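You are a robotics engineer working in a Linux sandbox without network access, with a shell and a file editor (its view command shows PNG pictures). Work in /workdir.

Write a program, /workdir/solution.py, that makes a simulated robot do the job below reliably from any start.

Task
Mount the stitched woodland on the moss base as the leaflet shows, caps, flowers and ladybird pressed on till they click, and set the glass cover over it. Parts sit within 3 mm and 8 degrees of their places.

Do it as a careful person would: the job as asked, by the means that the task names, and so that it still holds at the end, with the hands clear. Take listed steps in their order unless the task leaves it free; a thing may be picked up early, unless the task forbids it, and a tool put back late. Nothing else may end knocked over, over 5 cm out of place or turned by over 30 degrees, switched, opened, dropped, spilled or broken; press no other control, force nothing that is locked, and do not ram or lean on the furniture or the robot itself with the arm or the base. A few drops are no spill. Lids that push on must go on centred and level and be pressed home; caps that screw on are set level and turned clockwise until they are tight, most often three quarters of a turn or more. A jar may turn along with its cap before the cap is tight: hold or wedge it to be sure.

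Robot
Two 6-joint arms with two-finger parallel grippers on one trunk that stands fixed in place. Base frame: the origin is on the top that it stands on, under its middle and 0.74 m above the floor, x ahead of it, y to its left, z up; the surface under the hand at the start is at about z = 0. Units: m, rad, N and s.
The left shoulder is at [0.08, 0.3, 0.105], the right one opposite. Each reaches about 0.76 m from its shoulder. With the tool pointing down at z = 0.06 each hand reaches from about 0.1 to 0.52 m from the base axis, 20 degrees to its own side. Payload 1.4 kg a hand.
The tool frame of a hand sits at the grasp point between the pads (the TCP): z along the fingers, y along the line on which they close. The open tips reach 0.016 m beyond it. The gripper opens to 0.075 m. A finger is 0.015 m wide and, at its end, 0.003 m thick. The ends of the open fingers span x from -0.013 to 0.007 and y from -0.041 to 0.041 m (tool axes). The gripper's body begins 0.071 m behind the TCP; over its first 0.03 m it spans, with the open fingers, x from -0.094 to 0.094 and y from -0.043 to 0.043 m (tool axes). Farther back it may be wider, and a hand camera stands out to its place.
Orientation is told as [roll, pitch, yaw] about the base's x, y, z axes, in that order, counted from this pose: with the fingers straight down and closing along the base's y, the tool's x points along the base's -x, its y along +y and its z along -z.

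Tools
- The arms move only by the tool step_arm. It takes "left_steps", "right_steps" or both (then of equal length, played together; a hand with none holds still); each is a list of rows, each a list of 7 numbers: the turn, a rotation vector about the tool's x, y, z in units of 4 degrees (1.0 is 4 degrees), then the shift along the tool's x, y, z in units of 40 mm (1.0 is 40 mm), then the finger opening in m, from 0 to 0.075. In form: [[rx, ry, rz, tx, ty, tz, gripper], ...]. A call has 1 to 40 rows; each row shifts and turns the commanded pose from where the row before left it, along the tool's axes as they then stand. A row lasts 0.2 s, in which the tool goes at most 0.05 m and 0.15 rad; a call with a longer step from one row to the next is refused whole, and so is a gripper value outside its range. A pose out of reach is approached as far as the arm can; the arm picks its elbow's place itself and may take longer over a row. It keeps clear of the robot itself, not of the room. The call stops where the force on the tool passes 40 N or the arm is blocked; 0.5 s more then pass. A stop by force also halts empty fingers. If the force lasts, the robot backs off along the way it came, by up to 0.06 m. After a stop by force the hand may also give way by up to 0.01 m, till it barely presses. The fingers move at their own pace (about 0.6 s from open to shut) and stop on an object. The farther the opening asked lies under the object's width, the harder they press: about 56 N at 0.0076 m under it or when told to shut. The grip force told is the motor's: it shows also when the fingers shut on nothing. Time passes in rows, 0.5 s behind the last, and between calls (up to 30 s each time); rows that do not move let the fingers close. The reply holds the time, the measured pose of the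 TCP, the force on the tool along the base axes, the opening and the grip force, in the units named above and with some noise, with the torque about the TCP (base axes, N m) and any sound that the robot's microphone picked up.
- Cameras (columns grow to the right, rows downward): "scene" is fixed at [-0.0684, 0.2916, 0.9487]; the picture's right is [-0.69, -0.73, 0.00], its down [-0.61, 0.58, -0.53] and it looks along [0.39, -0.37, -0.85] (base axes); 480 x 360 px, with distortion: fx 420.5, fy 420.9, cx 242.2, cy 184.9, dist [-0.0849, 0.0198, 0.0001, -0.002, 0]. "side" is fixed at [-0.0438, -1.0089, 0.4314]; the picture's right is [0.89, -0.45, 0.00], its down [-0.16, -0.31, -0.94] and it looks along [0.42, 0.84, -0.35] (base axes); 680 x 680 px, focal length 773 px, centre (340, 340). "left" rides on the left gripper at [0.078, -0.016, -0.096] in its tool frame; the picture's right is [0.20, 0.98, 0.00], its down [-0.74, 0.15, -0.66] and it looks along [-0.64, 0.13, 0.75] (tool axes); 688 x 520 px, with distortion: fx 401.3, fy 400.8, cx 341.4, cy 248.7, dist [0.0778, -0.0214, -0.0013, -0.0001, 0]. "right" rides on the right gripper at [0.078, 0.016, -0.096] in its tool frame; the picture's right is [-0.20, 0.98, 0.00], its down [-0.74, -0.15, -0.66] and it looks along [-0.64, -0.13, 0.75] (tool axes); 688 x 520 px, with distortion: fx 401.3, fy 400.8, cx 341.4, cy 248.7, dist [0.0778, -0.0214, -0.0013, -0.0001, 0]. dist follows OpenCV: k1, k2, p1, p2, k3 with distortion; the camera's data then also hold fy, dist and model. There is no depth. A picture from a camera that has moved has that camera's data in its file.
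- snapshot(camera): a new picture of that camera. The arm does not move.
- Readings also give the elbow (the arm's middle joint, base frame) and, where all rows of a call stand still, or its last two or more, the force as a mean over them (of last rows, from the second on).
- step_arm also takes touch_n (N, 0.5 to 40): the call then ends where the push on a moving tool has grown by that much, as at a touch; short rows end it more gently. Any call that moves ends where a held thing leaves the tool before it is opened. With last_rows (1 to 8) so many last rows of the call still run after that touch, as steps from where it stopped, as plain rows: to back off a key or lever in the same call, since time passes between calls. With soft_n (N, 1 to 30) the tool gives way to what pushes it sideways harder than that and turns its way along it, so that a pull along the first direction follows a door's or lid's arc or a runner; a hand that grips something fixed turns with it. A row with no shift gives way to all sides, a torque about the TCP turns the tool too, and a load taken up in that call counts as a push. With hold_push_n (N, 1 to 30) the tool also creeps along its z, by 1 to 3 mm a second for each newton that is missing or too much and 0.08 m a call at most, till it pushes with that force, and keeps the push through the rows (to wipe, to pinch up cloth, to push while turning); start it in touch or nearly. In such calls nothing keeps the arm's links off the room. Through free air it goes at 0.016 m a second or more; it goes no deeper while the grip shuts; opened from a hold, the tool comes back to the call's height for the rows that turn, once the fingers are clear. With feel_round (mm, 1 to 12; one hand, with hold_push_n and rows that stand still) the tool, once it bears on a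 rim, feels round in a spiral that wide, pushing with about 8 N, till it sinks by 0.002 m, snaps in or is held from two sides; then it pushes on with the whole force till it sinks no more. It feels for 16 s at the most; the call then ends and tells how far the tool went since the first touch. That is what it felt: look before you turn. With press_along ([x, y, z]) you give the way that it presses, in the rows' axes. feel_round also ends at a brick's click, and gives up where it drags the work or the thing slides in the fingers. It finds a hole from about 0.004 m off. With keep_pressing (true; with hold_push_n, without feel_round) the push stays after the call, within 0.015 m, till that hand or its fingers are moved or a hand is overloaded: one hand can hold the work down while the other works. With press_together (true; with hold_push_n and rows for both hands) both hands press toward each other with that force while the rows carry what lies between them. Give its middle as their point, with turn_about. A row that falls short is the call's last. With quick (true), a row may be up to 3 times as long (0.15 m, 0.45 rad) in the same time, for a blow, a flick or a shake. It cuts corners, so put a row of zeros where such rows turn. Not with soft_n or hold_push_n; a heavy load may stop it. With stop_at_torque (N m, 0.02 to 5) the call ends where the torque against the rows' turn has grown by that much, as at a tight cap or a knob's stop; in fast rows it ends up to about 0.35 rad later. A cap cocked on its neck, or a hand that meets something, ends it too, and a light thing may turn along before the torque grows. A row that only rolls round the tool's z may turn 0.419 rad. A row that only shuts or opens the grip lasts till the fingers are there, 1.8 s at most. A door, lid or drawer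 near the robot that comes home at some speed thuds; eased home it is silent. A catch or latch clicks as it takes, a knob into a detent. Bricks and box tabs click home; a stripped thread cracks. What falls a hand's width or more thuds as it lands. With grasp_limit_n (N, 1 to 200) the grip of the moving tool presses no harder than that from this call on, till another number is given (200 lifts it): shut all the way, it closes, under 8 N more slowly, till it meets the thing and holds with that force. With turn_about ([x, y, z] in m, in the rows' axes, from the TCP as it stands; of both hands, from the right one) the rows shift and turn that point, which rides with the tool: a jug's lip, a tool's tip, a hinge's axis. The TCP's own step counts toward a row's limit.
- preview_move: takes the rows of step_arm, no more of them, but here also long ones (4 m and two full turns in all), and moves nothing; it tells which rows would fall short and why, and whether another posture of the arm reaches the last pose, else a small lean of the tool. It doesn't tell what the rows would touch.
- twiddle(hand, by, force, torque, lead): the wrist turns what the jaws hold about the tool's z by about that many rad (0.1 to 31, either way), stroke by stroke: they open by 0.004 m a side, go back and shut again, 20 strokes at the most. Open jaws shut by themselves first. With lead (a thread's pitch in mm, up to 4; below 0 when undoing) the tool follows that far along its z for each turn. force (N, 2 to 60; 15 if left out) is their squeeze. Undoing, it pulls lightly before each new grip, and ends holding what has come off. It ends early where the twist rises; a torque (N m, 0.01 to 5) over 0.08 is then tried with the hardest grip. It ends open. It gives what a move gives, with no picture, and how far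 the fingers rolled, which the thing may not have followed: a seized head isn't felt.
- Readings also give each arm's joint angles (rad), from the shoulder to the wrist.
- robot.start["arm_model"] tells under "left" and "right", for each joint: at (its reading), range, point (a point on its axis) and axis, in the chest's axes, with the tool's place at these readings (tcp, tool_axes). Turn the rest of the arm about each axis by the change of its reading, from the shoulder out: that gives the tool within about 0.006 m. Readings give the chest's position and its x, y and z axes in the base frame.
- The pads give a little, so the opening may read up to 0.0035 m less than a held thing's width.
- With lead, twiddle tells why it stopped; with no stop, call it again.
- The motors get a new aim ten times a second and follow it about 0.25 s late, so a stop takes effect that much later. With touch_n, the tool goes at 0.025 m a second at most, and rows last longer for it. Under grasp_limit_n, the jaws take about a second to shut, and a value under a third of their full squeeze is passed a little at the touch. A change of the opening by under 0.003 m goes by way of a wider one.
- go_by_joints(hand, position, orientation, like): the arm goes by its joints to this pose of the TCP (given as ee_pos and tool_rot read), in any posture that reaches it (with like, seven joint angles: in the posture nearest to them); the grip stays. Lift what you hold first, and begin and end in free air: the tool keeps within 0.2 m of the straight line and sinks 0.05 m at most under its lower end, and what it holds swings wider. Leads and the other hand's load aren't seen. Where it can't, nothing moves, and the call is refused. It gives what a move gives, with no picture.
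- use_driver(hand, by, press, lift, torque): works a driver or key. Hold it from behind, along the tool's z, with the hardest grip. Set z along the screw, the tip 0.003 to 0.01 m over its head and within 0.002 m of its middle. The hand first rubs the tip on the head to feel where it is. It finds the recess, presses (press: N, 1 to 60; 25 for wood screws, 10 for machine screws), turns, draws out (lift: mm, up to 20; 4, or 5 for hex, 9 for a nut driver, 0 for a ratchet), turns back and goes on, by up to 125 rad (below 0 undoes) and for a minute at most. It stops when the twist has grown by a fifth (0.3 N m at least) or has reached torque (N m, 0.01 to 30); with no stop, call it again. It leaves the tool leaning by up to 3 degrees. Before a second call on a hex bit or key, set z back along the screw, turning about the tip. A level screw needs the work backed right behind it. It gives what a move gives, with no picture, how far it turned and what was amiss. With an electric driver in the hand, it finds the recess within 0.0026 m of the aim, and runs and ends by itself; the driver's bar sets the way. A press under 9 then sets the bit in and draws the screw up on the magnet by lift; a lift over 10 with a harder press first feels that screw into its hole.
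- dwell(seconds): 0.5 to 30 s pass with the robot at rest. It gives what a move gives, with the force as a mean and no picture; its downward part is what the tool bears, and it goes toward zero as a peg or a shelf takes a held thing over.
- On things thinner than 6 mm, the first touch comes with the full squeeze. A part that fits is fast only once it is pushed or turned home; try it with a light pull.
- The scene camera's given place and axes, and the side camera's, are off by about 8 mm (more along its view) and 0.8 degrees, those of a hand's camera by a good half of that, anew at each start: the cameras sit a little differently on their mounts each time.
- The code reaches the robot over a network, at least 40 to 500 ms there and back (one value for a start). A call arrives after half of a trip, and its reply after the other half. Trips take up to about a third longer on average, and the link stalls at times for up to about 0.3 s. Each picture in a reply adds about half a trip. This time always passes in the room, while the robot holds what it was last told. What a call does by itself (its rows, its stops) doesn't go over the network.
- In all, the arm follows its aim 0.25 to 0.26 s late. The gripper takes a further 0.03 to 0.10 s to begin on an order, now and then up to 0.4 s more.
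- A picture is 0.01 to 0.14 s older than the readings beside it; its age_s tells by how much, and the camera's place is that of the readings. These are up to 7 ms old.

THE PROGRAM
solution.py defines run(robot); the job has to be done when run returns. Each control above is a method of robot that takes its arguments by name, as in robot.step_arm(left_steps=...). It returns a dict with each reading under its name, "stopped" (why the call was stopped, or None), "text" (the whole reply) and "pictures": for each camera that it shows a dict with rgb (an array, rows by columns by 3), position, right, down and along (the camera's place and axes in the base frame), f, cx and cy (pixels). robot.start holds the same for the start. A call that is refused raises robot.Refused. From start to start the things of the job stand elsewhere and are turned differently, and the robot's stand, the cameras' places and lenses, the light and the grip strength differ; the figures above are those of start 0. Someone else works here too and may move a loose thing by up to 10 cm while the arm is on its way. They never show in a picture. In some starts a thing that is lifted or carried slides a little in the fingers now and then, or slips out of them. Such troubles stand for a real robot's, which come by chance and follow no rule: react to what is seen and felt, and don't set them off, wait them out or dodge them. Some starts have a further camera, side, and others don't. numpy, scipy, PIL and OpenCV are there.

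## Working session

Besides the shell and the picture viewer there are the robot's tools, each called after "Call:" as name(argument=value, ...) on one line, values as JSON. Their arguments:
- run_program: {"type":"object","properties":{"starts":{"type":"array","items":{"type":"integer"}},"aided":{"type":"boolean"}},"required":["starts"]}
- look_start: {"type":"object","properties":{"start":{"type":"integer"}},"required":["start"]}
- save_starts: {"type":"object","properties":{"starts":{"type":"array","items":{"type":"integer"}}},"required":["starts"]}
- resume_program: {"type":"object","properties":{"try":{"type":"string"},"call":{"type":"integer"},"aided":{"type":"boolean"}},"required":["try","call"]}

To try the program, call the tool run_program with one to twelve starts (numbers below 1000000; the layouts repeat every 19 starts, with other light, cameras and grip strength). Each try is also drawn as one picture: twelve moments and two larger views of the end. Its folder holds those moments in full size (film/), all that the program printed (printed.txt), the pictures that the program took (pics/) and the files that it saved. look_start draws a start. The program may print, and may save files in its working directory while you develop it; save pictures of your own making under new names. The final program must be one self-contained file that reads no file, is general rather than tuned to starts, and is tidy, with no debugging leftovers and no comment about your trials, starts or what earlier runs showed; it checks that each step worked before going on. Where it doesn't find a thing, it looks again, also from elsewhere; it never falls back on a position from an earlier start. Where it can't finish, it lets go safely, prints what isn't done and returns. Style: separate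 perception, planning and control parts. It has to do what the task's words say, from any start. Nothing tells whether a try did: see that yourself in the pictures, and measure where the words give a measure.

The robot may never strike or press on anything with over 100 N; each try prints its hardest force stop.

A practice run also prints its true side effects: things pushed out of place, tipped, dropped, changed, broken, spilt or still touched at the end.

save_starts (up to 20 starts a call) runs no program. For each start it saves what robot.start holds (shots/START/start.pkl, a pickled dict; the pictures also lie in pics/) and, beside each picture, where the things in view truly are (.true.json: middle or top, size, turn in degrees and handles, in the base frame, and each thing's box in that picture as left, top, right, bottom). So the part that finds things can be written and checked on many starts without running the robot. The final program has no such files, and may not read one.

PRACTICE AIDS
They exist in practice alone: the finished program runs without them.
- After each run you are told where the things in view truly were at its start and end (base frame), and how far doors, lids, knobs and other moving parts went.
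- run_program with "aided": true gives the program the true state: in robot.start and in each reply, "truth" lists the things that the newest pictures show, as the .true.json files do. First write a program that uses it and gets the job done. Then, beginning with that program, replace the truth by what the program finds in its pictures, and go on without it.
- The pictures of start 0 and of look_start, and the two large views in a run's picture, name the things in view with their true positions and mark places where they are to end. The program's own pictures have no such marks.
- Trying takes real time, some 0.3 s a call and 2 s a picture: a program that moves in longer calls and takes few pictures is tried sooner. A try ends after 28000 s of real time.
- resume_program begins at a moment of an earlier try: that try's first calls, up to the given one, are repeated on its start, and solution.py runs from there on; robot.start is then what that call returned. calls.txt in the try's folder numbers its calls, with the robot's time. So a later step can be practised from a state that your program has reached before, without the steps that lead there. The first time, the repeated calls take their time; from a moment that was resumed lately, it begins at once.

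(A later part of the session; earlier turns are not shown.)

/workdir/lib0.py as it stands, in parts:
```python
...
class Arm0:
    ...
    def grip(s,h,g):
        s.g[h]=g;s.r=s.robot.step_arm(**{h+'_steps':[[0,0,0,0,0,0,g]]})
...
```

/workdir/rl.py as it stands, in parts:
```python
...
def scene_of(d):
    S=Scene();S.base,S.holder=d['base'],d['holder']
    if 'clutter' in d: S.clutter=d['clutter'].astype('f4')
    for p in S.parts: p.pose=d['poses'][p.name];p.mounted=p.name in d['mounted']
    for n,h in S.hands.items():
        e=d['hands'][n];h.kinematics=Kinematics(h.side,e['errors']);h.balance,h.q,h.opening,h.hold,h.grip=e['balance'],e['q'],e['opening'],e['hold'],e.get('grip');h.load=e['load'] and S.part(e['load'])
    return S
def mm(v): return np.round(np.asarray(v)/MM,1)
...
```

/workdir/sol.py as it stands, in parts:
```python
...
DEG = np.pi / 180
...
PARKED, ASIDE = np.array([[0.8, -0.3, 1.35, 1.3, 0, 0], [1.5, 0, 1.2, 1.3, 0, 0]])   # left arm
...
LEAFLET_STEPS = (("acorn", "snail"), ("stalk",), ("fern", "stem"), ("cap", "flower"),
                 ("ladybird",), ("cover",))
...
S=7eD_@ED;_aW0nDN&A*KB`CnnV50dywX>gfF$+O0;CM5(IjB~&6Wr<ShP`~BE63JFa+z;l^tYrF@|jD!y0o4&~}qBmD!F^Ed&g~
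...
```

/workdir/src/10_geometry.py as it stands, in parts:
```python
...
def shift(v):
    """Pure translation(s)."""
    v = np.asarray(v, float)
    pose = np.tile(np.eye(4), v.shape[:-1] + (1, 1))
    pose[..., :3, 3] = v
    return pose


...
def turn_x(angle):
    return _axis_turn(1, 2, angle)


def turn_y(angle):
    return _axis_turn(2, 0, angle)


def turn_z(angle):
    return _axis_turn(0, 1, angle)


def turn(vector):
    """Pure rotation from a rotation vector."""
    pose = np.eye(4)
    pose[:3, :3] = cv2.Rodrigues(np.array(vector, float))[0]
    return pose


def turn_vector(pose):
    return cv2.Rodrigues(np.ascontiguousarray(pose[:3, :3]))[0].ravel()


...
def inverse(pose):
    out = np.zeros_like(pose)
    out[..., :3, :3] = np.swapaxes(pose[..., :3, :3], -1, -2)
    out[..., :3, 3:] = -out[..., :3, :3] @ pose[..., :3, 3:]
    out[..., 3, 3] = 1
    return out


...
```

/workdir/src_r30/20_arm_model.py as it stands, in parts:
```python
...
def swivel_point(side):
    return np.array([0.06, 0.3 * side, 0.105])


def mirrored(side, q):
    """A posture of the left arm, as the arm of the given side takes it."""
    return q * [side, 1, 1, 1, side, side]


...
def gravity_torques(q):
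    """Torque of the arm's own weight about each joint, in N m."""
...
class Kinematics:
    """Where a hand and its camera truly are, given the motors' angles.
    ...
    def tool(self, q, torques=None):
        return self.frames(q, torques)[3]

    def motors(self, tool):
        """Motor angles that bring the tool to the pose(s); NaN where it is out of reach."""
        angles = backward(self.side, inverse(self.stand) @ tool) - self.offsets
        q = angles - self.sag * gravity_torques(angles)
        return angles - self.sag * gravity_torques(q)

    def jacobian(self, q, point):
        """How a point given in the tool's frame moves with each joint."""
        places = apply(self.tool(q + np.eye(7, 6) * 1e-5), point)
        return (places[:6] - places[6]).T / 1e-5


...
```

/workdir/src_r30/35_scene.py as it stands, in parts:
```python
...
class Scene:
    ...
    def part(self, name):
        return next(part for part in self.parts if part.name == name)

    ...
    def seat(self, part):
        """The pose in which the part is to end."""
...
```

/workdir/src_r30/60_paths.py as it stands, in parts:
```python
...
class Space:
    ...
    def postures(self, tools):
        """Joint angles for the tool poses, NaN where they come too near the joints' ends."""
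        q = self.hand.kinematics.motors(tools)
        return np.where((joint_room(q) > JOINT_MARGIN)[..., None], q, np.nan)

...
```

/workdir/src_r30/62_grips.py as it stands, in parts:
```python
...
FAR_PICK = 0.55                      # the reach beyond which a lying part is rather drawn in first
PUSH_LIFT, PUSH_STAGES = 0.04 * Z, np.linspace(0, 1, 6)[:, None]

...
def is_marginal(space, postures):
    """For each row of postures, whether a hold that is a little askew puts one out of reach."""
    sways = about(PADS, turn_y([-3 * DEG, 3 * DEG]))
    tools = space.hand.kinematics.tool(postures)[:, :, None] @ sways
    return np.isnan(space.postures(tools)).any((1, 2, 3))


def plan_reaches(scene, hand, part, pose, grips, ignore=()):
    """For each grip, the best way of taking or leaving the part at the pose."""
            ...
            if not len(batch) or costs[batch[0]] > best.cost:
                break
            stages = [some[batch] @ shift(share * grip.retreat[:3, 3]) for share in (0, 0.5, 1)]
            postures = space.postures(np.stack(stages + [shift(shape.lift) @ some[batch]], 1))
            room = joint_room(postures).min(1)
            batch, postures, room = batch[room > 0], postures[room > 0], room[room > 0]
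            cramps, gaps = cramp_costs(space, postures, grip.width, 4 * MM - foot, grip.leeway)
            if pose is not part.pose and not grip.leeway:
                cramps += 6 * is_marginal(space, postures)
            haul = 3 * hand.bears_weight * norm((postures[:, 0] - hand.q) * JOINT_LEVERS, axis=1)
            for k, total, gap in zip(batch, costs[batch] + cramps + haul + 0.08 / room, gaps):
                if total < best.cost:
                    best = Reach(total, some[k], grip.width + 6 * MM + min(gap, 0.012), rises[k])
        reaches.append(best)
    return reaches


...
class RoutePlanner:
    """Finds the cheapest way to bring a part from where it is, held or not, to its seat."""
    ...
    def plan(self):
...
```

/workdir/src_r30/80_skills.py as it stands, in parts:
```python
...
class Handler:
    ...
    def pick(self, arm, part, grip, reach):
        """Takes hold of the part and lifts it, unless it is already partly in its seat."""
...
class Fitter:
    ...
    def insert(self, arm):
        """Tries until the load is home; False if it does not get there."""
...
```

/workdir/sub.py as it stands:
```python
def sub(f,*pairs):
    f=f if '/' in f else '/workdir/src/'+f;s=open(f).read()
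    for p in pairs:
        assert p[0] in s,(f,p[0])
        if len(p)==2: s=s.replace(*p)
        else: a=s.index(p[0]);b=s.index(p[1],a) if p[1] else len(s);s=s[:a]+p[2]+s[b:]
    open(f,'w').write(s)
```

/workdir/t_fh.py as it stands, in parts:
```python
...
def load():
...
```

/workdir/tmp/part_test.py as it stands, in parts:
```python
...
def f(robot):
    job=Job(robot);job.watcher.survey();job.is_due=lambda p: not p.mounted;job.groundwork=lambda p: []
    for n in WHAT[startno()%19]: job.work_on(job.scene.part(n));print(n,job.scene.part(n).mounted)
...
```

```bash
cd /workdir && cat tmp/bl3.py; cat rl.py; sed -n 1,200p devrun.py | cut -c1-200; grep -h "plan cover" runs/02[3-9]*/trace.txt | grep pick | awk '{print $(NF-2), $(NF-1)}' | sort | uniq -c
```

```text
import pickle,numpy as np
np.set_printoptions(suppress=True,linewidth=200)
out=pickle.load(open('tmp/bl.pkl','rb'))
print('cmd-before lag moved cmdmove path rot-b rot-a rows Fb Fa width last')
print('cover');k=0
for o in out:
    if not o[2] and 26.5<o[14]<28 and o[5]>30 and o[6]<20: print(o[0],o[1],np.round(o[4:],1))
print('others: small motion')
for o in out:
    if not o[2] and o[5]>30 and o[6]<1.0 and o[7]>3: print(o[0],o[1],np.round(o[4:],1))
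"""loading traced runs"""
from dev0 import *
import glob
def rdir(r,s): return glob.glob('/workdir/runs/%03d_start%d'%(r,s))[0]
def views(d):
    L=[];f=open(d+'/views.pkl','rb')
    while True:
        try: L.append(pickle.load(f))
        except Exception: break
    for k,l in enumerate(L): l['v'].file=d+'/v/%03d.png'%k
    return L
def rgb(v): v.rgb=cv2.imread(v.file)[...,::-1].copy();return v
def scene_of(d):
    S=Scene();S.base,S.holder=d['base'],d['holder']
    if 'clutter' in d: S.clutter=d['clutter'].astype('f4')
    for p in S.parts: p.pose=d['poses'][p.name];p.mounted=p.name in d['mounted']
    for n,h in S.hands.items():
        e=d['hands'][n];h.kinematics=Kinematics(h.side,e['errors']);h.balance,h.q,h.opening,h.hold,h.grip=e['balance'],e['q'],e['opening'],e['hold'],e.get('grip');h.load=e['load'] and S.part(e['load'])
    return S
def mm(v): return np.round(np.asarray(v)/MM,1)
def ps(T): return '%s r%s'%(mm(T[:3,3]),np.round(turn_vector(T)/DEG,1))
"""tracing wrapper round sol.py for practice runs"""
from dev0 import *
import shutil,sol,copy,functools,traceback
ST=dict(n=0,clock=0.,depth=0,job=None,truth=None,views=[],calls=[],f=None,tag='',save=True,robot=None)
def tr(*a):
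    if ST['f'] is None: ST['f']=open('trace.txt','a',buffering=1)
    print('%4d %6.1f %5.0f'%(ST['n'],ST['clock'],time.process_time()),' '*ST['depth'],*a,file=ST['f'])
def mm(v): return np.round(np.asarray(v)/MM,1)
def ps(T): return '%s r%s'%(mm(T[:3,3]),np.round(turn_vector(T)/DEG,1))
T0=time.time()
class Cap(Exception): pass
class Rob:
    def __init__(s,robot): s.robot=robot;s.Refused=robot.Refused;s.start=robot.start;ST['truth']=robot.start.get('truth');ST['robot']=s
    def __getattr__(s,k):
        def f(**a):
            ST['n']+=1
            if time.time()-T0>ST.get('cap',20)*60 or os.path.exists('/workdir/STOP'): raise Cap()
            try: r=getattr(s.robot,k)(**a)
            except s.Refused as e: tr('REFUSED',k,str(e)[:200]);raise
            if r.get('truth'): ST['truth']=r['truth']
            ST['clock']=r.get('clock',ST['clock'])
            if k!='snapshot':
                ST['reply']=r
                ST['calls'].append((ST['n'],k,a,{x:y for x,y in r.items() if x not in('pictures','truth')}))
                extra=[l for l in r['text'].splitlines() if not re.match(r'(left|right)_|clock|chest',l)]
                if r.get('stopped') or any(re.search('sound|hear|click|thud|reach|left the|slid|leant',l) for l in extra): tr('!!',k,r.get('stopped'),' | '.join(extra)[:300])
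            return r
        return f
def traced(cls,name,show=lambda *a,**k:'',after=None):
    old=getattr(cls,name)
    @functools.wraps(old)
    def f(*a,**k):
        tr('>',name,show(*a,**k));ST['depth']+=1;tag=ST['tag'];ST['tag']=tag+'/'+name
        try:
            r=old(*a,**k)
            if after: tr('=',after(r,*a,**k))
            return r
        except Exception as e: tr('X',name,type(e).__name__,e);raise
        finally: ST['depth']-=1;ST['tag']=tag
    setattr(cls,name,f)
def noted(cls,name,after):
    old=getattr(cls,name)
    @functools.wraps(old)
    def f(*a,**k):
        r=old(*a,**k);tr(name,after(r,*a,**k));return r
    setattr(cls,name,f)
def state(S):
    return dict(base=S.base,holder=S.holder,poses={p.name:None if p.pose is None else p.pose.copy() for p in S.parts},mounted=[p.name for p in S.parts if p.mounted],
        hands={n:dict(q=h.q,opening=h.opening,load=h.load and h.load.name,hold=h.hold,grip=h.grip,errors=h.kinematics.errors,balance=h.balance) for n,h in S.hands.items()})
_look=Arm.look
def look(s):
    v=_look(s);k=v.k=len(ST['views']);c=copy.copy(v);c.rgb=None
    if ST['save']: os.makedirs('v',exist_ok=True);cv2.imwrite('v/%03d.png'%k,v.rgb[...,::-1],[cv2.IMWRITE_PNG_COMPRESSION,1])
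    ST['views'].append(dict(v=c,tag=ST['tag'],n=ST['n'],truth=ST['truth'],state=state(ST['job'].scene)));tr('look',s.name,'#%d'%k)
    with open('views.pkl','ab') as f: pickle.dump(ST['views'][-1],f)
    return v
Arm.look=look
def rs(r): return 'cost %.1f %s %s %s%s%s'%(r.cost,r.hand and r.hand.name,r.grip and gs(r.grip),'pick ' if r.pick else '','spot ' if r.spot is not None else '','takers' if r.takers else '')
def gs(g): return '%d/%d/%d'%(g.width/MM,apply(g.pose,Z*.011)[2]/MM+.5,np.round(np.arctan2(g.pose[2,0],-g.pose[2,2])/DEG))
def frc(a): return 'F%s w%.1f'%(np.array(ST['reply'][a.name+'_contact_force']),a.hand.opening/MM)
exec(open('/workdir/traces.py').read())
def cache_name(): return '/workdir/cache/%d.pkl'%startno()
def save_cache(job):
    S=job.scene;os.makedirs('/workdir/cache',exist_ok=True)
    pickle.dump(dict(state(S),clutter=S.clutter.astype('f2'),moss=job.watcher.moss),open(cache_name(),'wb'))
def restore(S,d):
    S.base,S.holder=d['base'],d['holder']
    if 'clutter' in d: S.clutter=d['clutter'].astype('f4')
    for p in S.parts: p.pose=d['poses'][p.name];p.mounted=p.name in d['mounted']
    for n,h in S.hands.items(): h.kinematics=Kinematics(h.side,d['hands'][n]['errors']);h.balance=d['hands'][n]['balance']
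_init=Job.__init__
def init(s,robot): _init(s,robot);ST['job']=s
Job.__init__=init
_survey=Watcher.survey
def survey(s):
    if ST.get('cached') and os.path.exists(cache_name()):
        d=pickle.load(open(cache_name(),'rb'));s.scene.set_clutter(unknown_clutter())
        for arm in s.arms: arm.follow([arm.aim-[0,.5,.05,0,0,0]]);s.arms.park(arm)
        restore(s.scene,d);s.moss=d['moss'];s.scene.sought=[]
    else: _survey(s);save_cache(ST['job'])
    shutil.copy(cache_name(),'cache.pkl')
    tr('missing',[p.name for p in s.scene.parts if p.pose is None])
Watcher.survey=survey
def wrap_run(robot,f=None,**o):
    global T0;T0=time.time();ST.update(o)
    try: (f or sol.run)(Rob(robot))
    except Cap: print('CAP')
    except Exception: tr(traceback.format_exc());print(traceback.format_exc()[-300:]);open('/workdir/STOP','w')
    finally: pickle.dump(dict(calls=ST['calls'],state=state(ST['job'].scene)),open('end.pkl','wb'));import resource;print('cpu %.0f views %d rss %d'%(time.process_time(),len(ST['views']),resource.getr
def _pr(*a):
    tr('PRINT',*a);ST['np']=ST.get('np',0)+1
    if ST['np']<=5 or not a[0].startswith('Setback'): print(str(a[0])[:110])
    if ST['np']>40: raise Cap()
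sol.print=_pr
def resumed(run,ks,names):
    """a run function that takes the scene from view ks[start] of an earlier run and works on the named parts"""
    def f(robot):
        import rl
        s=startno();d=rl.rdir(run,s);c=pickle.load(open(d+'/cache.pkl','rb'));st=rl.views(d)[ks[s]]['state']
        job=Job(robot);restore(job.scene,dict(st,clutter=c['clutter']));job.watcher.moss=c['moss'];job.scene.sought=[]
        for p in job.scene.parts: p.clicked=p.mounted and p.shape.snaps_on
        for n in names[s]: job.work_on(job.scene.part(n));print(n,job.scene.part(n).mounted)
        job.finish()
    return f
      3 left 27/164/-50
      3 left 27/165/-60
      1 left 27/166/-70
     15 right 27/164/-50
      2 right 27/165/-60
      2 right 27/166/-70
```

```bash
cd /workdir && cat > tmp/bl5.py <<'E'
import sys;sys.path.insert(0,'/workdir')
from rl import *
def pose(R,h):
    r,p,y=R[h+'_tool_rot'];return shift(R[h+'_ee_pos'])@turn_z(y)@turn_y(p)@turn_x(r)@TOOL_DOWN
rows_=[]
for d in sorted(glob.glob('runs/0[23][0-9]_*')):
    if not os.path.exists(d+'/end.pkl') or int(d[5:8])<22: continue
    try: C=pickle.load(open(d+'/end.pkl','rb'))['calls']
    except Exception: continue
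    cmd={};last={};seq=[]
    for n,k,A,R in C:
        if 'left_ee_pos' not in R: continue
        h=A.get('hand') or list(A)[0].split('_')[0]
        if k=='go_by_joints': cmd[h]=pose({h+'_tool_rot':A['orientation'],h+'_ee_pos':A['position']},h)
        elif h in cmd:
            c0=cmd[h].copy();cs=[]
            for r in A[h+'_steps']:
                s=np.array(r[:6])*ROW_UNITS;cmd[h]=cmd[h]@shift(s[3:])@turn(s[:3]);cs.append(cmd[h][:3,3])
            if 26.4<R[h+'_width']/MM<28 and R[h+'_grasp_force']>20 and last[h][2,3]>.17 and abs(last[h][2,2])<.75 and norm(cs[-1]-last[h][:3,3])<.06:
                cs=np.array(cs)
                seq.append((n,bool(R['stopped']),len(cs),norm(c0[:3,3]-last[h][:3,3])/MM,norm(cs-last[h][:3,3],axis=1).max()/MM,norm(cs[-1]-R[h+'_ee_pos'])/MM,norm(last[h][:3,3]-R[h+'_ee_pos'])/MM,last[h][2,3]/MM,norm(turn_vector(inverse(cmd[h])@last[h]))/DEG))
        for g in ('left','right'):
            last[g]=pose(R,g)
            if R['stopped']: cmd[g]=last[g]
    if seq: print(d[5:],' '.join('%s%d:%.0f>%.0f>%.0f m%.0f z%.0f;'%('*' if s[1] else '',*s[2:8]) for s in seq if s[4]>30 and s[6]<8 or s[1]))
E
python3 tmp/bl5.py 2>&1 | cut -c1-260
```

```text
022_start41 4:26>34>32 m3 z208; 4:25>35>35 m0 z209; 4:35>36>36 m0 z209; 4:36>37>37 m1 z209; 4:37>37>37 m1 z209; 6:37>30>26 m3 z209; 11:26>32>15 m3 z206; 7:15>43>37 m8 z204; 4:37>33>37 m5 z211; 4:37>37>38 m4 z207; 4:38>37>37 m3 z207; 4:37>37>36 m4 z206; 4:36>52
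022_start42 4:34>37>34 m3 z210; 4:34>35>35 m0 z212; 4:35>33>33 m1 z212;
022_start44 4:25>37>36 m2 z215; 4:36>35>34 m2 z217;
022_start46 4:32>44>43 m1 z198; 4:43>42>40 m2 z198; 4:40>38>37 m1 z200; 4:37>33>33 m0 z201; 4:27>35>35 m1 z199; 4:35>35>35 m1 z200;
022_start47 4:26>40>38 m4 z213; 4:38>38>37 m1 z214; 4:37>36>35 m1 z214; 4:35>31>31 m0 z215; 4:29>31>31 m0 z215; 4:31>31>31 m1 z215;
022_start48 4:30>35>33 m2 z209;
022_start50 
022_start51 4:23>31>28 m3 z218;
022_start54 
023_start65 4:31>36>32 m4 z200; 4:25>34>33 m1 z200; 4:33>35>34 m2 z200; 4:34>35>35 m0 z201; 4:27>34>34 m3 z197; 4:34>45>42 m5 z197; 4:42>41>41 m1 z199; 4:41>41>40 m1 z199; 4:40>40>38 m2 z200;
023_start66 5:26>31>30 m4 z214; 4:30>35>33 m2 z214; 4:33>32>32 m0 z216; 4:32>32>31 m1 z216;
023_start67 
023_start70 4:25>31>29 m2 z215; 4:29>31>30 m0 z216; 4:30>31>31 m1 z216; 4:31>31>31 m0 z217;
023_start71 4:27>33>32 m1 z229; 4:32>35>34 m1 z229; 4:34>32>32 m0 z230; 4:33>30>33 m5 z234; 4:33>37>35 m2 z230; 4:28>35>35 m1 z230; 4:35>33>33 m1 z230;
023_start72 4:48>48>48 m0 z359; 5:48>36>35 m2 z360; 4:50>50>50 m0 z361; 4:50>37>36 m2 z361; 4:47>47>47 m0 z359; 4:47>35>35 m1 z360; 4:46>46>46 m0 z358; 5:46>34>32 m3 z359; 4:39>39>39 m0 z359; 4:35>35>35 m0 z360; 4:35>33>34 m3 z360; 4:35>35>35 m0 z355; 5:35>37>
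023_start73 4:30>35>36 m3 z221; 4:36>35>33 m4 z218; 4:24>31>31 m1 z218; 4:31>32>31 m1 z218; 4:31>32>30 m3 z218; 4:33>38>38 m3 z219; 4:38>38>35 m3 z217; 4:35>30>30 m2 z219;
023_start74 4:29>34>34 m1 z219; 4:34>37>34 m3 z220;
023_start75 
023_start76 4:25>38>36 m2 z215; 4:36>34>34 m1 z215; 4:34>33>32 m1 z215; 4:32>32>30 m2 z216;
029_start77 
029_start78 6:25>35>29 m4 z313; 4:32>30>31 m7 z202; 4:31>36>34 m3 z196; 4:34>32>32 m1 z197;
029_start79 4:26>37>36 m1 z207; 4:36>39>37 m2 z208; 4:37>47>47 m1 z209; 4:47>42>42 m0 z210; 4:42>40>39 m1 z210;
029_start80 4:31>35>32 m4 z212; 4:25>34>34 m0 z213; 4:34>35>35 m1 z213; 4:35>36>36 m1 z213; 4:36>36>36 m1 z213;
029_start82 4:29>30>30 m1 z217; 4:30>32>31 m2 z217;
029_start83 4:26>41>39 m2 z213; 4:39>38>37 m1 z214; 4:37>36>35 m1 z215;
029_start84 4:23>31>32 m4 z200; 4:32>38>36 m3 z199; 4:36>37>35 m3 z201; 4:35>32>33 m1 z202; 4:33>33>33 m1 z202; 4:25>33>32 m1 z198; 4:32>36>36 m1 z199; 4:36>37>36 m1 z200; 4:36>33>33 m1 z200; 4:26>34>33 m1 z198; 4:33>38>37 m1 z198; 4:37>38>38 m1 z199; 4:38>39>
029_start85 5:27>43>39 m5 z213; 4:39>37>35 m2 z214;
029_start86 4:29>35>33 m2 z214; 4:33>35>33 m2 z215; 4:26>30>30 m0 z215;
029_start87 
029_start88 
031_start72 *6:44>47>64 m24 z362; *6:52>48>60 m17 z357;
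031_start91 *6:45>48>68 m24 z360; *7:53>48>55 m18 z356;
```

```bash
cd /workdir && grep -n -i "block" runs/030_start91/calls.txt | cut -c1-200 | head; tail -130 runs/030_start91/calls.txt | cut -c1-110 | awk '{printf "%s | ", $0} END {print ""}' | sed 's/  */ /g' | cut -c1-7000
```

```text
716 1640.3 s step_arm | 717 1640.6 s snapshot | 718 1645.3 s step_arm | 719 1646.9 s step_arm | 720 1651.2 s step_arm | 721 1652.3 s go_by_joints | 722 1659.3 s step_arm | 723 1660.3 s go_by_joints | 724 1665.7 s step_arm | 725 1672.4 s step_arm | 726 1672.7 s snapshot | 727 1673.4 s snapshot | 728 1675.9 s step_arm | 729 1676.3 s snapshot | 730 1680.2 s step_arm | 731 1680.5 s snapshot | 732 1684.4 s step_arm | 733 1684.8 s snapshot | 734 1686.8 s step_arm | 735 1687.2 s snapshot | 736 1689.2 s step_arm | 737 1689.5 s snapshot | 738 1692.1 s step_arm | 739 1693.7 s step_arm | 740 1699.5 s step_arm | 741 1700.7 s go_by_joints | 742 1709.5 s step_arm | 743 1716.2 s step_arm | 744 1717.6 s step_arm | 745 1718.9 s step_arm | 746 1721.6 s step_arm | 747 1727.7 s step_arm | 748 1728.1 s snapshot | 749 1729.5 s go_by_joints | 750 1733.9 s step_arm | 751 1734.3 s snapshot | 752 1739.6 s step_arm | 753 1740.0 s snapshot | 754 1742.8 s step_arm | 755 1743.2 s snapshot | 756 1746.2 s step_arm | 757 1746.6 s snapshot | 758 1753.4 s step_arm | 759 1757.0 s step_arm | 760 1758.7 s step_arm | 761 1759.9 s step_arm | 762 1765.2 s step_arm | 763 1771.9 s step_arm | 764 1778.4 s step_arm | 765 1785.2 s step_arm | 766 1785.5 s snapshot | 767 1786.2 s snapshot | 768 1789.4 s step_arm | 769 1791.0 s step_arm | 770 1793.7 s step_arm | 771 1794.8 s go_by_joints | 772 1801.3 s step_arm | 773 1802.3 s go_by_joints | 774 1805.8 s step_arm | 775 1812.3 s step_arm | 776 1812.7 s snapshot | 777 1813.5 s snapshot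 | 778 1815.9 s step_arm | 779 1816.2 s snapshot | 780 1820.6 s step_arm | 781 1822.2 s step_arm | 782 1826.5 s step_arm | 783 1827.9 s go_by_joints | 784 1834.0 s step_arm | 785 1835.1 s go_by_joints | 786 1839.4 s step_arm | 787 1846.2 s step_arm | 788 1846.5 s snapshot | 789 1847.3 s snapshot | 790 1850.3 s step_arm | 791 1852.0 s step_arm | 792 1854.8 s step_arm | 793 1856.0 s go_by_joints | 794 1863.6 s step_arm | 795 1870.0 s step_arm | 796 1871.4 s step_arm | 797 1872.6 s step_arm | 798 1875.0 s step_arm | 799 1879.1 s step_arm | 800 1879.6 s snapshot | 801 1881.1 s go_by_joints | 802 1886.1 s step_arm | 803 1886.5 s snapshot | 804 1894.3 s step_arm | 805 1894.7 s snapshot | 806 1904.2 s step_arm | 807 1906.0 s step_arm | 808 1906.3 s snapshot | 809 1909.9 s step_arm | 810 1910.2 s snapshot | 811 1916.7 s step_arm | 812 1920.0 s step_arm | 813 1921.7 s step_arm | 814 1923.4 s step_arm | 815 1928.6 s step_arm | 816 1934.7 s step_arm | 817 1939.7 s step_arm | 818 1946.4 s step_arm | 819 1946.8 s snapshot | 820 1947.6 s snapshot | 821 1950.4 s step_arm | 822 1950.8 s snapshot | 823 1954.7 s step_arm | 824 1955.0 s snapshot | 825 1959.0 s step_arm | 826 1959.3 s snapshot | 827 1961.5 s step_arm | 828 1961.8 s snapshot | 829 1964.1 s step_arm | 830 1964.4 s snapshot | 831 1966.6 s step_arm | 832 1968.2 s step_arm | 833 1970.2 s step_arm | 834 1972.8 s step_arm | 835 1974.2 s step_arm | 836 1975.5 s step_arm | 837 1978.0 s step_arm | 838 1984.1 s step_arm | 839 1991.7 s step_arm | 840 1995.7 s step_arm | 841 1996.0 s snapshot | 842 2004.0 s step_arm | 843 2004.3 s snapshot | 844 2008.6 s step_arm | 845 2016.1 s step_arm | 
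```

```bash
cd /workdir && for d in runs/023_* runs/029_*; do [ -f $d/trace.txt ] || continue; echo -n "${d#runs/} "; awk '/plan cover/ && /pick/ {g=$(NF-2)" "$(NF-1)} /> set_cover/ {f=1;n=0} f && /travel/ {t[n++]=$0} f && /measure_cover/ {print g, substr(t[n-2], index(t[n-2],"travel")+7), substr($0,index($0,"off")); f=0; exit}' $d/trace.txt | sed 's/  */ /g' | cut -c1-170; done
```

```text
023_start65 right 27/164/-50 right [ 0.53 0.06 1.07 1.27 0.4 -0.34] miss [-4.7 -1.1 -1.5] off [ 5.1 -6.2 144.1] T [ 4. -4. 144.5] tilt 1
023_start66 right 27/164/-50 right [ 0.39 -0.28 1.36 1.27 0.4 -0.36] miss [ 0.2 -1.9 -1.1] off [ 3.6 -3.1 135.9] T [ 2.1 -0.8 137.5] tilt 2
023_start67 right 27/164/-50 right [ 0.35 -0.08 1.17 1.33 0.52 -0.54] miss [ 2.4 -2.8 -1.7] off [ 4.3 -0. 141. ] T [ 3. -0.1 142.5] tilt 1
023_start68 023_start69 023_start70 left 27/164/-50 left [-0.34 -0.32 1.37 1.32 0.44 -0.37] miss [ 0.2 -1.2 -1.8] off [ -1.4 -4.6 136.2] T [ 1. -4. 137.5] tilt 1
023_start71 right 27/164/-50 right [ 0.62 0.12 0.98 1.19 0.41 -0.42] miss [-0.2 -1.6 -2.6] off [ 1.2 -2.5 138.1] T [ 2. -0.3 137.5] tilt 1
023_start72 023_start73 right 27/164/-50 right [ 0.25 -0.23 1.31 1.31 0.49 -0.47] miss [ 0.2 -1.6 -1.5] off [ 4.9 -2.8 136.7] T [ 2.9 -1.3 138.5] tilt 2
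023_start74 right 27/164/-50 right [ 0.59 -0.01 1.12 1.27 0.53 -0.44] miss [ 1.2 -0.4 -4. ] off [ -0.9 3.7 137.5] T [ -1. -0. 136.5] tilt 1
023_start75 left 27/165/-60 left [-0.5 -0.39 1.52 1.22 0.76 -0.58] miss [-0.1 -1.3 -2.7] off [ -0.1 -4.7 137.7] T [ 1.6 -3.2 139.5] tilt 1
023_start76 right 27/164/-50 right [ 0.35 -0.14 1.24 1.32 0.54 -0.43] miss [ 0.7 -1.4 -1.4] off [ 0.7 -4.3 140.4] T [ 2. -2. 140.5] tilt 1
029_start77 left 27/164/-50 left [-0.41 -0.3 1.35 1.35 0.45 -0.6 ] miss [-0.5 -1.1 -4. ] off [ 1.7 5.8 138.9] T [ 1. 3. 138.5] tilt 2
029_start78 right 27/164/-50 right [ 0.66 0.07 1.1 1.24 0.29 -0.25] miss [ 0.5 -2.1 -3.4] off [ 6.2 -1.3 137.8] T [ 7. -2. 137.5] tilt 1
029_start79 right 27/164/-50 right [ 0.73 0.1 1.03 1.21 0.28 -0.26] miss [-1.9 1.1 -3.6] off [ 2.3 -3. 139. ] T [ 0.9 -2. 139.5] tilt 1
029_start80 right 27/164/-50 right [ 0.73 0.01 1.13 1.19 0.36 -0.29] miss [ 1.1 -1.3 -0.7] off [ -0.7 -3.7 137.8] T [ -3.1 -0.6 139.5] tilt 2
029_start82 right 27/164/-50 right [ 0.35 -0.16 1.26 1.29 0.53 -0.4 ] miss [ 1.8 -1.6 -1.6] off [ 3.3 -2.4 140. ] T [ 2. 1. 141.5] tilt 2
029_start83 right 27/164/-50 right [ 0.6 -0.04 1.15 1.25 0.44 -0.34] miss [-0.9 -3.8 -3.2] off [ 7.5 -4.1 138.1] T [ 5.7 -2.8 138.5] tilt 2
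029_start84 right 27/164/-50 right [ 0.54 0.05 1.09 1.26 0.39 -0.34] miss [-4.1 -1.4 0.2] off [ 3.9 -6. 140.7] T [ 2. -6. 142.5] tilt 1
029_start85 right 27/164/-50 right [ 0.41 -0.28 1.34 1.27 0.39 -0.35] miss [ 0.8 -1.6 -3.7] off [ 0.8 -3. 139. ] T [ 0.2 -2. 139.5] tilt 1
029_start86 right 27/164/-50 right [ 0.45 -0.16 1.28 1.21 0.27 -0.26] miss [-0.6 -2.3 -0.5] off [ 1.8 -2.5 138.9] T [ 2.9 -3.1 138.5] tilt 1
029_start87 left 27/164/-50 left [ 0.07 -0.44 1.45 1.32 0.37 -0.31] miss [ 0.6 -1.9 -2.8] off [ -3.5 -4.8 136.2] T [ -0.9 -3.9 136.5] tilt 2
029_start88 left 27/166/-70 left [-0.65 -0.35 1.58 1.19 1.1 -0.84] miss [ 1.9 -4.1 -0.7] off [ 2. 6.4 138.7] T [ 1.9 6.4 139.5] tilt 1
```

```bash
cd /workdir && grep -n "bears_weight\|weight" src/[0-8]*.py | grep -v weights | cut -c1-170; grep -h "plan cover.*spot" runs/*/trace.txt | head; ls cache | tr '\n' ' '; for s in 77 96; do echo == $s; awk '/missing/ {f=1} f' runs/031_start$s/trace.txt | grep -vE " base \[| X (mount|pick|recover|set_down|try_seat)|> (recover|try_seat|let_go|lower)|look|travel|glance|relax|dip|press" | cut -c1-5,19-150 | sed 's/  */ /g;s/\[ /[/g' | head -60; done
```

```text
src/20_arm_model.py:69:    """Torque of the arm's own weight about each joint, in N m."""
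src/30_kit.py:91:    def weight(self):
src/35_scene.py:31:    def bears_weight(self):
src/35_scene.py:32:        return self.load is not None and self.load.shape.weight > 0
src/40_views.py:93:            weight = abs(1 - i - fine[..., 0]) * abs(1 - j - fine[..., 1])
src/40_views.py:94:            total = total + weight * (shares[:, at] * LOOK_ALIKES[materials, labels[:, at]]).sum(0)
src/50_parts.py:113:            weighted = slope.T / (1 + ((miss - slope @ move) / (leniency * scale)) ** 2)
src/50_parts.py:114:            move = np.linalg.solve(weighted @ slope + np.diag(stiffness),
src/50_parts.py:115:                                   weighted @ miss - stiffness * so_far)
src/60_paths.py:82:                if self.hand.bears_weight:
src/60_paths.py:129:        if space.hand.bears_weight:
src/62_grips.py:162:            haul = 3 * hand.bears_weight * norm((postures[:, 0] - hand.q) * JOINT_LEVERS, axis=1)
src/70_arm.py:108:        burden = self.strain(q, -Z * self.hand.load.shape.weight) if self.hand.load else 0
src/70_arm.py:159:        The miss is weighted by the matrix.  Each try uses the few joints that promise the most.
src/80_skills.py:303:        if not hand.bears_weight and self.offset(hand)[2] < part.shape.entry \
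src/80_skills.py:353:                  force=-Z * shape.weight)
 957 2454.2   270  plan cover cost 6.5 right 27/164/-50 pick spot 
 958 2456.2   271  plan cover cost 7.1 right 27/165/-60 pick spot 
0.pkl 1.pkl 10.pkl 11.pkl 12.pkl 13.pkl 14.pkl 15.pkl 16.pkl 17.pkl 18.pkl 19.pkl 2.pkl 20.pkl 21.pkl 22.pkl 26.pkl 3.pkl 30.pkl 31.pkl 34.pkl 35.pkl 36.pkl 37.pkl 4.pkl 40.pkl 41.pkl 42.pkl 43.pkl 44.pkl 45.pkl 46.pkl 47.pkl 48.pkl 49.pkl 5.pkl 50.pkl 51.pkl 52.pkl 54.pkl 6.pkl 65.pkl 66.pkl 67.pkl 68.pkl 69.pkl 7.pkl 70.pkl 71.pkl 72.pkl 73.pkl 74.pkl 75.pkl 76.pkl 77.pkl 78.pkl 79.pkl 8.pkl 80.pkl 82.pkl 83.pkl 84.pkl 85.pkl 86.pkl 87.pkl 88.pkl 9.pkl 91.pkl 92.pkl 96.pkl == 77
 6 missing []
 6 plan short fern cost 13.3 left 20/17/70 pick takers
 6 > pick ('left', 'short fern', '[485. 209. 6.6] r[18.8 -122.1 -114.9]')
 9 confirm short fern 0.84 [-1.7 4.8 4.6] r[0. -0. -0.2]
 10 glide miss [-0.6 2.5 9.7] F[1.4 1.6 10. ] w30.0 
 13 settle miss [-0.2 2.1 0.8]
 14 reach_round d [-0.1 1.9 3.2] 0.79
 14 > close_on ('left', 'short fern', '20/17/70')
 14 settle miss [0.2 -0.1 1. ]
 15 = F[1.2 0.2 1.1] w18.9
 16 glide miss [0.7 1.2 -0.9] F[-0.1 0.7 -2.3] w18.9 
 17 measure_load 0.75/0.75 hold [3.5 -1. 3.3] r[0.7 3.2 0.9] T [-42.5 -207.5 -31.5] tilt 94
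 17 plan short fern cost 11.0 left 20/15/67 takers
 17 > hand_over left
 22 measure_load 0.44/0.44 hold [10.1 -8.2 4.1] r[1.2 -0.5 7.4] T tilt 124
 23 glide miss [-2.3 -4. 4.8] F[-4.2 -0.9 2.8] w21.5 
 23 > close_on ('right', 'short fern', '5/2/180')
 29 settle miss [0.2 -2.8 3.7]
 37 settle miss [0.8 -1.5 1. ]
 40 glide miss [1. 1. -1.5] F[1.5 -1.6 -2.9] w22.9 
 40 X close_on Lost the right hand did not get hold of the short fern
 40 X hand_over Lost the right hand did not get hold of the short fern
 40 PRINT Setback: the right hand did not get hold of the short fern.
 41 plan short fern cost 11.5 left 20/10/70 takers
 41 > hand_over left
 47 measure_load 0.34/0.34 hold [3.4 -3.7 4. ] r[0.7 0.6 5.5] T [-161.7 -30.3 92.5] tilt 18
 48 glide miss [1. -1.3 1.8] F[0.6 -0.3 2.3] w21.5 
 48 > close_on ('right', 'short fern', '5/49/-60')
 49 settle miss [-0. -0.2 -0.3]
 50 = F[-0.9 -2.2 0.5] w4.4
 53 glide miss [0.2 0. 0.1] F[1.6 2.3 -0.8] w27.8 
 55 measure_load 0.60/0.60 hold [8.7 0.4 4.9] r[1.5 5.7 0.1] T [-161.7 -30.3 91.5] tilt 17
 55 plan short fern cost 7.1 right 5/59/-66 
 55 > mount ('right', 'short fern')
 57 > touch_down 
 58 measure_load 0.54/0.54 hold [9.8 0.1 5.3] r[2. 3.2 0.2] off [2.1 -5. 25.9] T [0.1 -5.2 27.5] tilt 2
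 59 glide miss [0.7 0.5 2.6] F[-2.9 -6. -0.2] w4.4 off [1.4 4.1 20.7]
 60 measure_load 0.63/0.63 hold [9.7 -0.1 5.5] r[2.2 1.7 0.7] off [3.1 3.8 20.5] T [1.1 3.8 21.5] tilt 1
 62 settle miss [-0.1 -0.5 0.2]
 65 correct_by_touch hold [10. 0.1 4.3] r[2.2 1.7 0.7] off [-1.7 5.2 11.3]
 67 measure_load 0.66/0.66 hold [9.9 0.3 4.8] r[2.4 -1.1 -0.2] off [1.5 4.7 11.4] T [-1.9 4.8 12.5] tilt 2
 68 glide miss [-1. 0.2 0.9] F[-4.1 -6.7 0.3] w4.4 off [0.9 0.8 16.9]
 69 measure_load 0.73/0.73 hold [9.9 0.3 5. ] r[2.4 -2.6 -0.4] off [1.7 0. 17.1] T [-0.9 -0.2 18.5] tilt 5
 72 settle miss [0.5 -0. 1.1]
 74 !! step_arm stopped in row 13 (right hand): the arm was blocked; the commanded pose is now the measured one right joints allow a 
 78 is_stuck True
 79 !! step_arm stopped in row 19 (right hand): the arm was blocked; the commanded pose is now the measured one right joints allow a 
 81 = False
 82 measure_load 0.73/0.73 hold [9.8 0.2 5.1] r[2. -2.9 -0.7] off [0.7 -1.5 10.5] T [-1.9 -1.2 11.5] tilt 5
 83 glide miss [2.5 2.1 -6.7] F[-1.4 -6.9 0.2] w4.4 off [2.1 -2.2 9.3]
 84 measure_load 0.77/0.77 hold [9.9 0.1 5. ] r[1.6 -2.5 -0.7] off [1.8 0.3 10.1] T [1.1 -0.2 11.5] tilt 7
 85 glide miss [0.6 1.9 -4.4] F[4.2 5.3 3.4] w4.4 off [1.9 0.2 11.6]
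 86 measure_load 0.76/0.76 hold [9.9 -0.1 5. ] r[1.4 -2.6 -0.5] off [2.4 0.2 10. ] T [1.1 -0.2 11.5] tilt 7
 87 glide miss [0.4 2.4 -5.6] F[3.6 3.3 2. ] w4.4 off [2.4 0.6 10.4]
 88 measure_load 0.75/0.75 hold [9.9 -0.2 5. ] r[1.6 -2.6 -0.4] off [2.6 0.2 10. ] T [2.1 -0.2 11.5] tilt 7
 89 glide miss [0. 2.3 -5.9] F[1.3 4.2 0.8] w4.4 off [2.3 0.8 10.1]
 93 settle miss [-0.4 0.2 -0.9]
 95 !! step_arm stopped in row 13 (right hand): the arm was blocked; the commanded pose is now the measured one right joints allow a 
 99 is_stuck True
 100 !! step_arm stopped in row 19 (right hand): the arm was blocked; the commanded pose is now the measured one right joints allow a 
== 96
 80 missing []
 80 plan short fern cost 13.2 left 20/17/80 pick takers
 80 > pick ('left', 'short fern', '[484.3 210.1 6.4] r[19.5 -121.4 -115.4]')
 83 confirm short fern 0.85 [-1.1 3.7 5.2] r[-0. -0. -0.]
 84 glide miss [-1.9 1.7 9.1] F[0.8 0. 8.1] w29.9 
 86 settle miss [-1.6 1.7 0.4]
 87 reach_round d [-0.6 1.9 2.7] 0.80
 87 > close_on ('left', 'short fern', '20/17/80')
 87 settle miss [-0.2 -0.6 0.2]
 88 = F[-1.7 0.7 1.6] w18.9
 89 glide miss [1.4 0.8 -0. ] F[0.7 0.2 -1.2] w18.9 
 90 measure_load 0.67/0.67 hold [2.5 -1.1 2.1] r[0. 5.3 1.2] T [-41.5 -207.5 -31.5] tilt 93
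 90 plan short fern cost 11.2 left 20/15/75 takers
 90 > hand_over left
 95 measure_load 0.35/0.67 hold [2.5 -1.1 2.1] r[0. 5.3 1.2] T tilt 115
 96 glide miss [-3.4 -3.1 1.8] F[-0.9 -2.9 3.1] w21.1 
 96 > close_on ('right', 'short fern', '5/2/180')
 98 settle miss [-0.5 -1.1 0.9]
 99 = F[-1.3 -1.5 -0.2] w4.1
 102 glide miss [-0.1 -1.9 -0.5] F[3.1 -4. 1.9] w27.9 
 104 measure_load 0.35/0.35 hold [-6.3 -0.8 1.4] r[1.8 -2.4 0.6] T tilt 115
 104 plan short fern cost 5.7 right 5/0/-178 takers
 104 > hand_over right
 107 X hand_over Trouble out of the left hand's reach
 107 PRINT Setback: out of the left hand's reach.
 108 plan short fern cost 5.7 right 5/0/-178 takers
 108 > hand_over right
 112 measure_load 0.07/0.35 hold [-6.3 -0.8 1.4] r[1.8 -2.4 0.6] T tilt 79
 113 glide miss [-9. 0.1 2.1] F[-0.2 1.8 2.3] w21.8 
 113 > close_on ('left', 'short fern', '5/36/0')
 119 settle miss [-7. -1.1 1.5]
 122 glide miss [2.7 -1.6 -1.1] F[-0.8 -2.8 -1.8] w18.0 
 122 X close_on Lost the left hand did not get hold of the short fern
 122 X hand_over Lost the left hand did not get hold of the short fern
 122 PRINT Setback: the left hand did not get hold of the short fern.
 123 plan short fern cost 5.7 right 5/0/-178 takers
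 123 > hand_over right
 130 measure_load 0.35/0.35 hold [-6.1 0.3 1.3] r[1.6 -3.9 0.3] T tilt 106
 131 glide miss [-2.9 0.3 0.3] F[-0.2 3. -2.3] w21.9 
 131 > close_on ('left', 'short fern', '5/36/0')
 133 settle miss [1.2 0.8 -0.6]
 134 = F[-0.6 0.9 0.5] w4.4
 137 glide miss [0.1 0.5 1. ] F[-2.9 2.1 -2.1] w12.9 
 139 measure_load 0.53/0.53 hold [-2. -0.1 0.9] r[-0.3 0.2 0.5] T tilt 108
 139 plan short fern cost 1.1 left 5/37/0 
 139 > mount ('left', 'short fern')
 141 > touch_down 
 142 measure_load 0.62/0.62 hold [-2.1 0.1 0.9] r[-0.3 0.4 0.5] off [1.4 0.5 28.9] T [3.1 -0.2 28.5] tilt 3
 143 glide miss [0.1 1. -1.5] F[3. 1.7 0.6] w4.3 off [1.2 3.5 16.5]
 144 measure_load 0.60/0.60 hold [-2. 0.9 0.9] r[1.4 -0.1 0.2] off [0.8 2.2 16.7] T [2.1 2.8 16.5] tilt 3
 145 settle miss [-0.3 0.3 -1.1]
 148 correct_by_touch hold [-2.2 0.9 1.2] r[1.4 -0.1 0.2] off [0.4 3.9 12. ]
 150 measure_load 0.59/0.59 hold [-2.6 0.1 1.3] r[-0.3 1.2 0.1] off [0.3 2.3 17.2] T [2.1 0.8 17.5] tilt 4
 154 settle miss [0.6 0.6 0.9]
 159 = True
 162 glide miss [2. 0. 0.3] F[-3. 0.6 -1.9] w23.3 
 162 seated True short fern 0.56 [0. -0. -0.] r[0. 0. 0.] T [1.1 -0.2 1.5] tilt 0
 163 > check_seated 
 163 seated True short fern 0.68 [-0.2 0.1 0. ] r[0.1 -0.1 -0.2] T [1.1 -0.2 1.5] tilt 0
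```

```bash
cd /workdir && sed -n 85,100p src/30_kit.py && cat > tmp/e.py <<'E'
import sys;sys.path.insert(0,'/workdir')
from sub import sub
sub('62_grips.py',
("""PUSH_LIFT, PUSH_STAGES =""","""BRACED_ELBOW = 0.98                  # the least bend at which an arm holds a weight steadily
PUSH_LIFT, PUSH_STAGES ="""),
("""                cramps += 6 * is_marginal(space, postures)
""","""                cramps += 6 * is_marginal(space, postures)
            if pose is not part.pose and shape.weight:
                cramps += np.interp(BRACED_ELBOW - postures[:, -1, 2], [0, 0.1], [0, 10])
"""))
E
python3 tmp/e.py && python3 build.py && cat > tmp/cv.py <<'E'
import sys;sys.path.insert(0,'/workdir')
from rl import *
for s in sorted((int(f[:-4]) for f in os.listdir('cache')),key=lambda s:(s%19,s)):
    if s<34 and s%19!=15: continue
    try: S=scene_of(pickle.load(open('cache/%d.pkl'%s,'rb')))
    except Exception as e: print(s,'ERR',e);continue
    S.sought=[];c=S.part('cover')
    if c.pose is None: continue
    for k in LEAFLET_STEPS[:-1]:
        for p in S.parts:
            if p.shape.kind in k: p.pose=S.seat(p);p.mounted=True
    for h in S.hands.values(): h.q=mirrored(h.side,PARKED)
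    t=time.time();r=RoutePlanner(S,c,np.random.default_rng(0)).plan()
    if r.hand is None: print(s%19,s,'NONE');continue
    re_=plan_reaches(S,r.hand,c,S.seat(c) if r.spot is None else r.spot,[r.grip])[0]
    q=r.hand.kinematics.motors(shift(c.shape.lift)@re_.tool)
    print(s%19,s,'%.1f'%r.cost,r.hand.name,round(np.arctan2(r.grip.pose[2,0],-r.grip.pose[2,2])/DEG),'q2 %.2f'%q[2],'pickq2 %.2f'%r.hand.kinematics.motors(shift(c.shape.lift)@r.pick.tool)[2],'' if r.spot is None else 'spot %s'%mm(r.spot[:2,3]),'%.1fs'%(time.time()-t))
E
python3 tmp/cv.py
```

```text
    @property
    def roughness(self):
        """How far the true outline strays from the modelled one."""
        return MM * {"fern": 3, "knob": 3, "flower": 2, "snail": 2}.get(self.kind, 1.3)

    @property
    def weight(self):
        """In N, as far as the arms feel it."""
        return 4.2 if self.kind == "cover" else 0.0

    @cached_property
    def without_foot(self):
        """What shows of the shape when its peg is in a socket or its rim is round the moss."""
        if self.kind == "cover":
            return Shape("knob", self.pieces[1:])
        return Shape(self.kind, self.pieces[self.has_peg:])
0 76 1.7 right -50 q2 1.35 pickq2 1.51  0.7s
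1 77 1.7 left -50 q2 1.43 pickq2 1.09  0.7s
1 96 1.7 left -50 q2 1.41 pickq2 1.05  0.7s
2 40 2.0 right -50 q2 1.09 pickq2 1.56  0.7s
2 78 2.0 right -50 q2 1.08 pickq2 1.58  0.7s
3 41 1.9 right -50 q2 1.08 pickq2 1.56  0.7s
3 79 1.9 right -50 q2 1.08 pickq2 1.54  0.7s
4 42 1.7 right -50 q2 1.19 pickq2 1.47  0.5s
4 80 1.7 right -50 q2 1.19 pickq2 1.47  0.6s
5 43 1.6 right -50 q2 0.98 pickq2 1.41  0.6s
6 44 1.7 right -50 q2 1.36 pickq2 1.51  0.6s
6 82 1.8 right -50 q2 1.36 pickq2 1.52  0.6s
7 45 1.8 right -50 q2 1.26 pickq2 1.53  0.7s
7 83 1.8 right -50 q2 1.25 pickq2 1.53  0.7s
8 46 1.8 right -50 q2 1.14 pickq2 1.55  0.7s
8 65 1.8 right -50 q2 1.15 pickq2 1.55  0.7s
8 84 1.8 right -50 q2 1.15 pickq2 1.55  0.7s
9 47 1.8 right -50 q2 1.40 pickq2 1.51  0.7s
9 66 1.8 right -50 q2 1.39 pickq2 1.51  0.7s
9 85 1.8 right -50 q2 1.39 pickq2 1.53  0.7s
10 48 1.6 right -50 q2 1.31 pickq2 1.11  0.6s
10 67 1.7 right -50 q2 1.31 pickq2 1.10  0.7s
10 86 1.7 right -50 q2 1.31 pickq2 1.10  0.6s
11 49 2.3 left -60 q2 1.55 pickq2 1.08  0.7s
11 68 2.3 left -60 q2 1.55 pickq2 1.07  0.6s
11 87 2.3 left -60 q2 1.55 pickq2 1.08  0.5s
12 50 2.8 left -70 q2 1.70 pickq2 1.07  0.6s
12 69 2.8 left -70 q2 1.70 pickq2 1.07  0.8s
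12 88 2.8 left -70 q2 1.69 pickq2 1.05  0.6s
13 51 1.7 left -50 q2 1.42 pickq2 1.08  0.5s
13 70 1.7 left -50 q2 1.42 pickq2 1.07  0.6s
14 52 1.6 right -50 q2 1.10 pickq2 1.34  0.6s
14 71 1.6 right -50 q2 1.10 pickq2 1.34  0.5s
15 15 2.7 right -70 q2 1.31 pickq2 1.77  0.6s
15 34 2.7 right -70 q2 1.31 pickq2 1.73  0.7s
15 72 2.7 right -70 q2 1.30 pickq2 1.76  0.7s
15 91 2.7 right -70 q2 1.30 pickq2 1.74  0.6s
16 35 2.1 right -50 q2 1.39 pickq2 1.53  0.6s
16 54 2.1 right -50 q2 1.38 pickq2 1.52  0.5s
16 73 2.1 right -50 q2 1.38 pickq2 1.52  0.6s
16 92 2.1 right -50 q2 1.39 pickq2 1.53  0.6s
17 36 1.8 right -50 q2 1.26 pickq2 1.53  0.6s
17 74 1.8 right -50 q2 1.26 pickq2 1.53  0.5s
18 37 2.3 left -60 q2 1.52 pickq2 0.98  0.7s
18 75 2.3 left -60 q2 1.53 pickq2 0.97  0.7s
```

```bash
cd /workdir && cat > tmp/cv2.py <<'E'
import sys;sys.path.insert(0,'/workdir')
from rl import *
def lag(side,q):
    K=Kinematics(side);J=K.jacobian(q,PADS);burden=-Z*4.2@J/Arm.STIFFNESS;t=gravity_torques(q)
    band=Arm.DEAD_BAND+Arm.LOAD_BAND*abs(t+burden*Arm.STIFFNESS);mid=-Arm.DROOP*t-burden
    return norm(J@mid)/MM,norm(J@(mid+np.sign(J[2])*band*[0,1,1,1,1,0]))/MM,norm((K.tool(q)[:3,3]-swivel_point(side))[:2])
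if __name__=='__main__':
  for d in sorted(glob.glob('runs/023_*')+glob.glob('runs/029_*')+glob.glob('runs/022_*')+glob.glob('runs/031_*')):
    if not os.path.exists(d+'/trace.txt'): continue
    L=open(d+'/trace.txt').read().split('\n');h=None
    for i,l in enumerate(L):
        m=re.search(r'plan cover cost \S+ (\w+) (\S+)',l)
        if m: h=m.groups()
        if '> set_cover' in l:
            t=[x for x in L[i:i+6] if 'travel '+h[0] in x]
            if t:
                q=np.array(re.search(r'\[(.*?)\]',t[0]).group(1).split(),float);s=int(d.split('start')[1]);print(d[5:],s%19,h[1],q,'%.0f %.0f %.2f'%lag(SIDES[h[0]],q),'BLOCK' if any('X set_cover' in x and 'blocked' in x for x in L[i:i+22]) else '')
E
python3 tmp/cv2.py | sed 's/  */ /g' | awk '{print $(NF-1-($NF=="BLOCK")), $0}' | sort -n | tail -32
```

```text
Traceback (most recent call last):
  File "/workdir/tmp/cv2.py", line 2, in <module>
    from rl import *
  File "/workdir/rl.py", line 2, in <module>
    from dev0 import *
  File "/workdir/dev0.py", line 3, in <module>
    from sol import *
  File "/workdir/sol.py", line 158, in <module>
    CAMERA_MOUNT = {1: shift([0.0783, -0.01625, -0.09625]) @ turn([-0.5993, -0.4881, 1.3047]),
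                                                             ~~~~^^^^^^^^^^^^^^^^^^^^^^^^^^^^
  File "/workdir/sol.py", line 68, in turn
    pose[:3, :3] = cv2.Rodrigues(np.array(vector, float))[0]
                   ^^^^^^^^^^^^^
AttributeError: module 'cv2' has no attribute 'Rodrigues'
```

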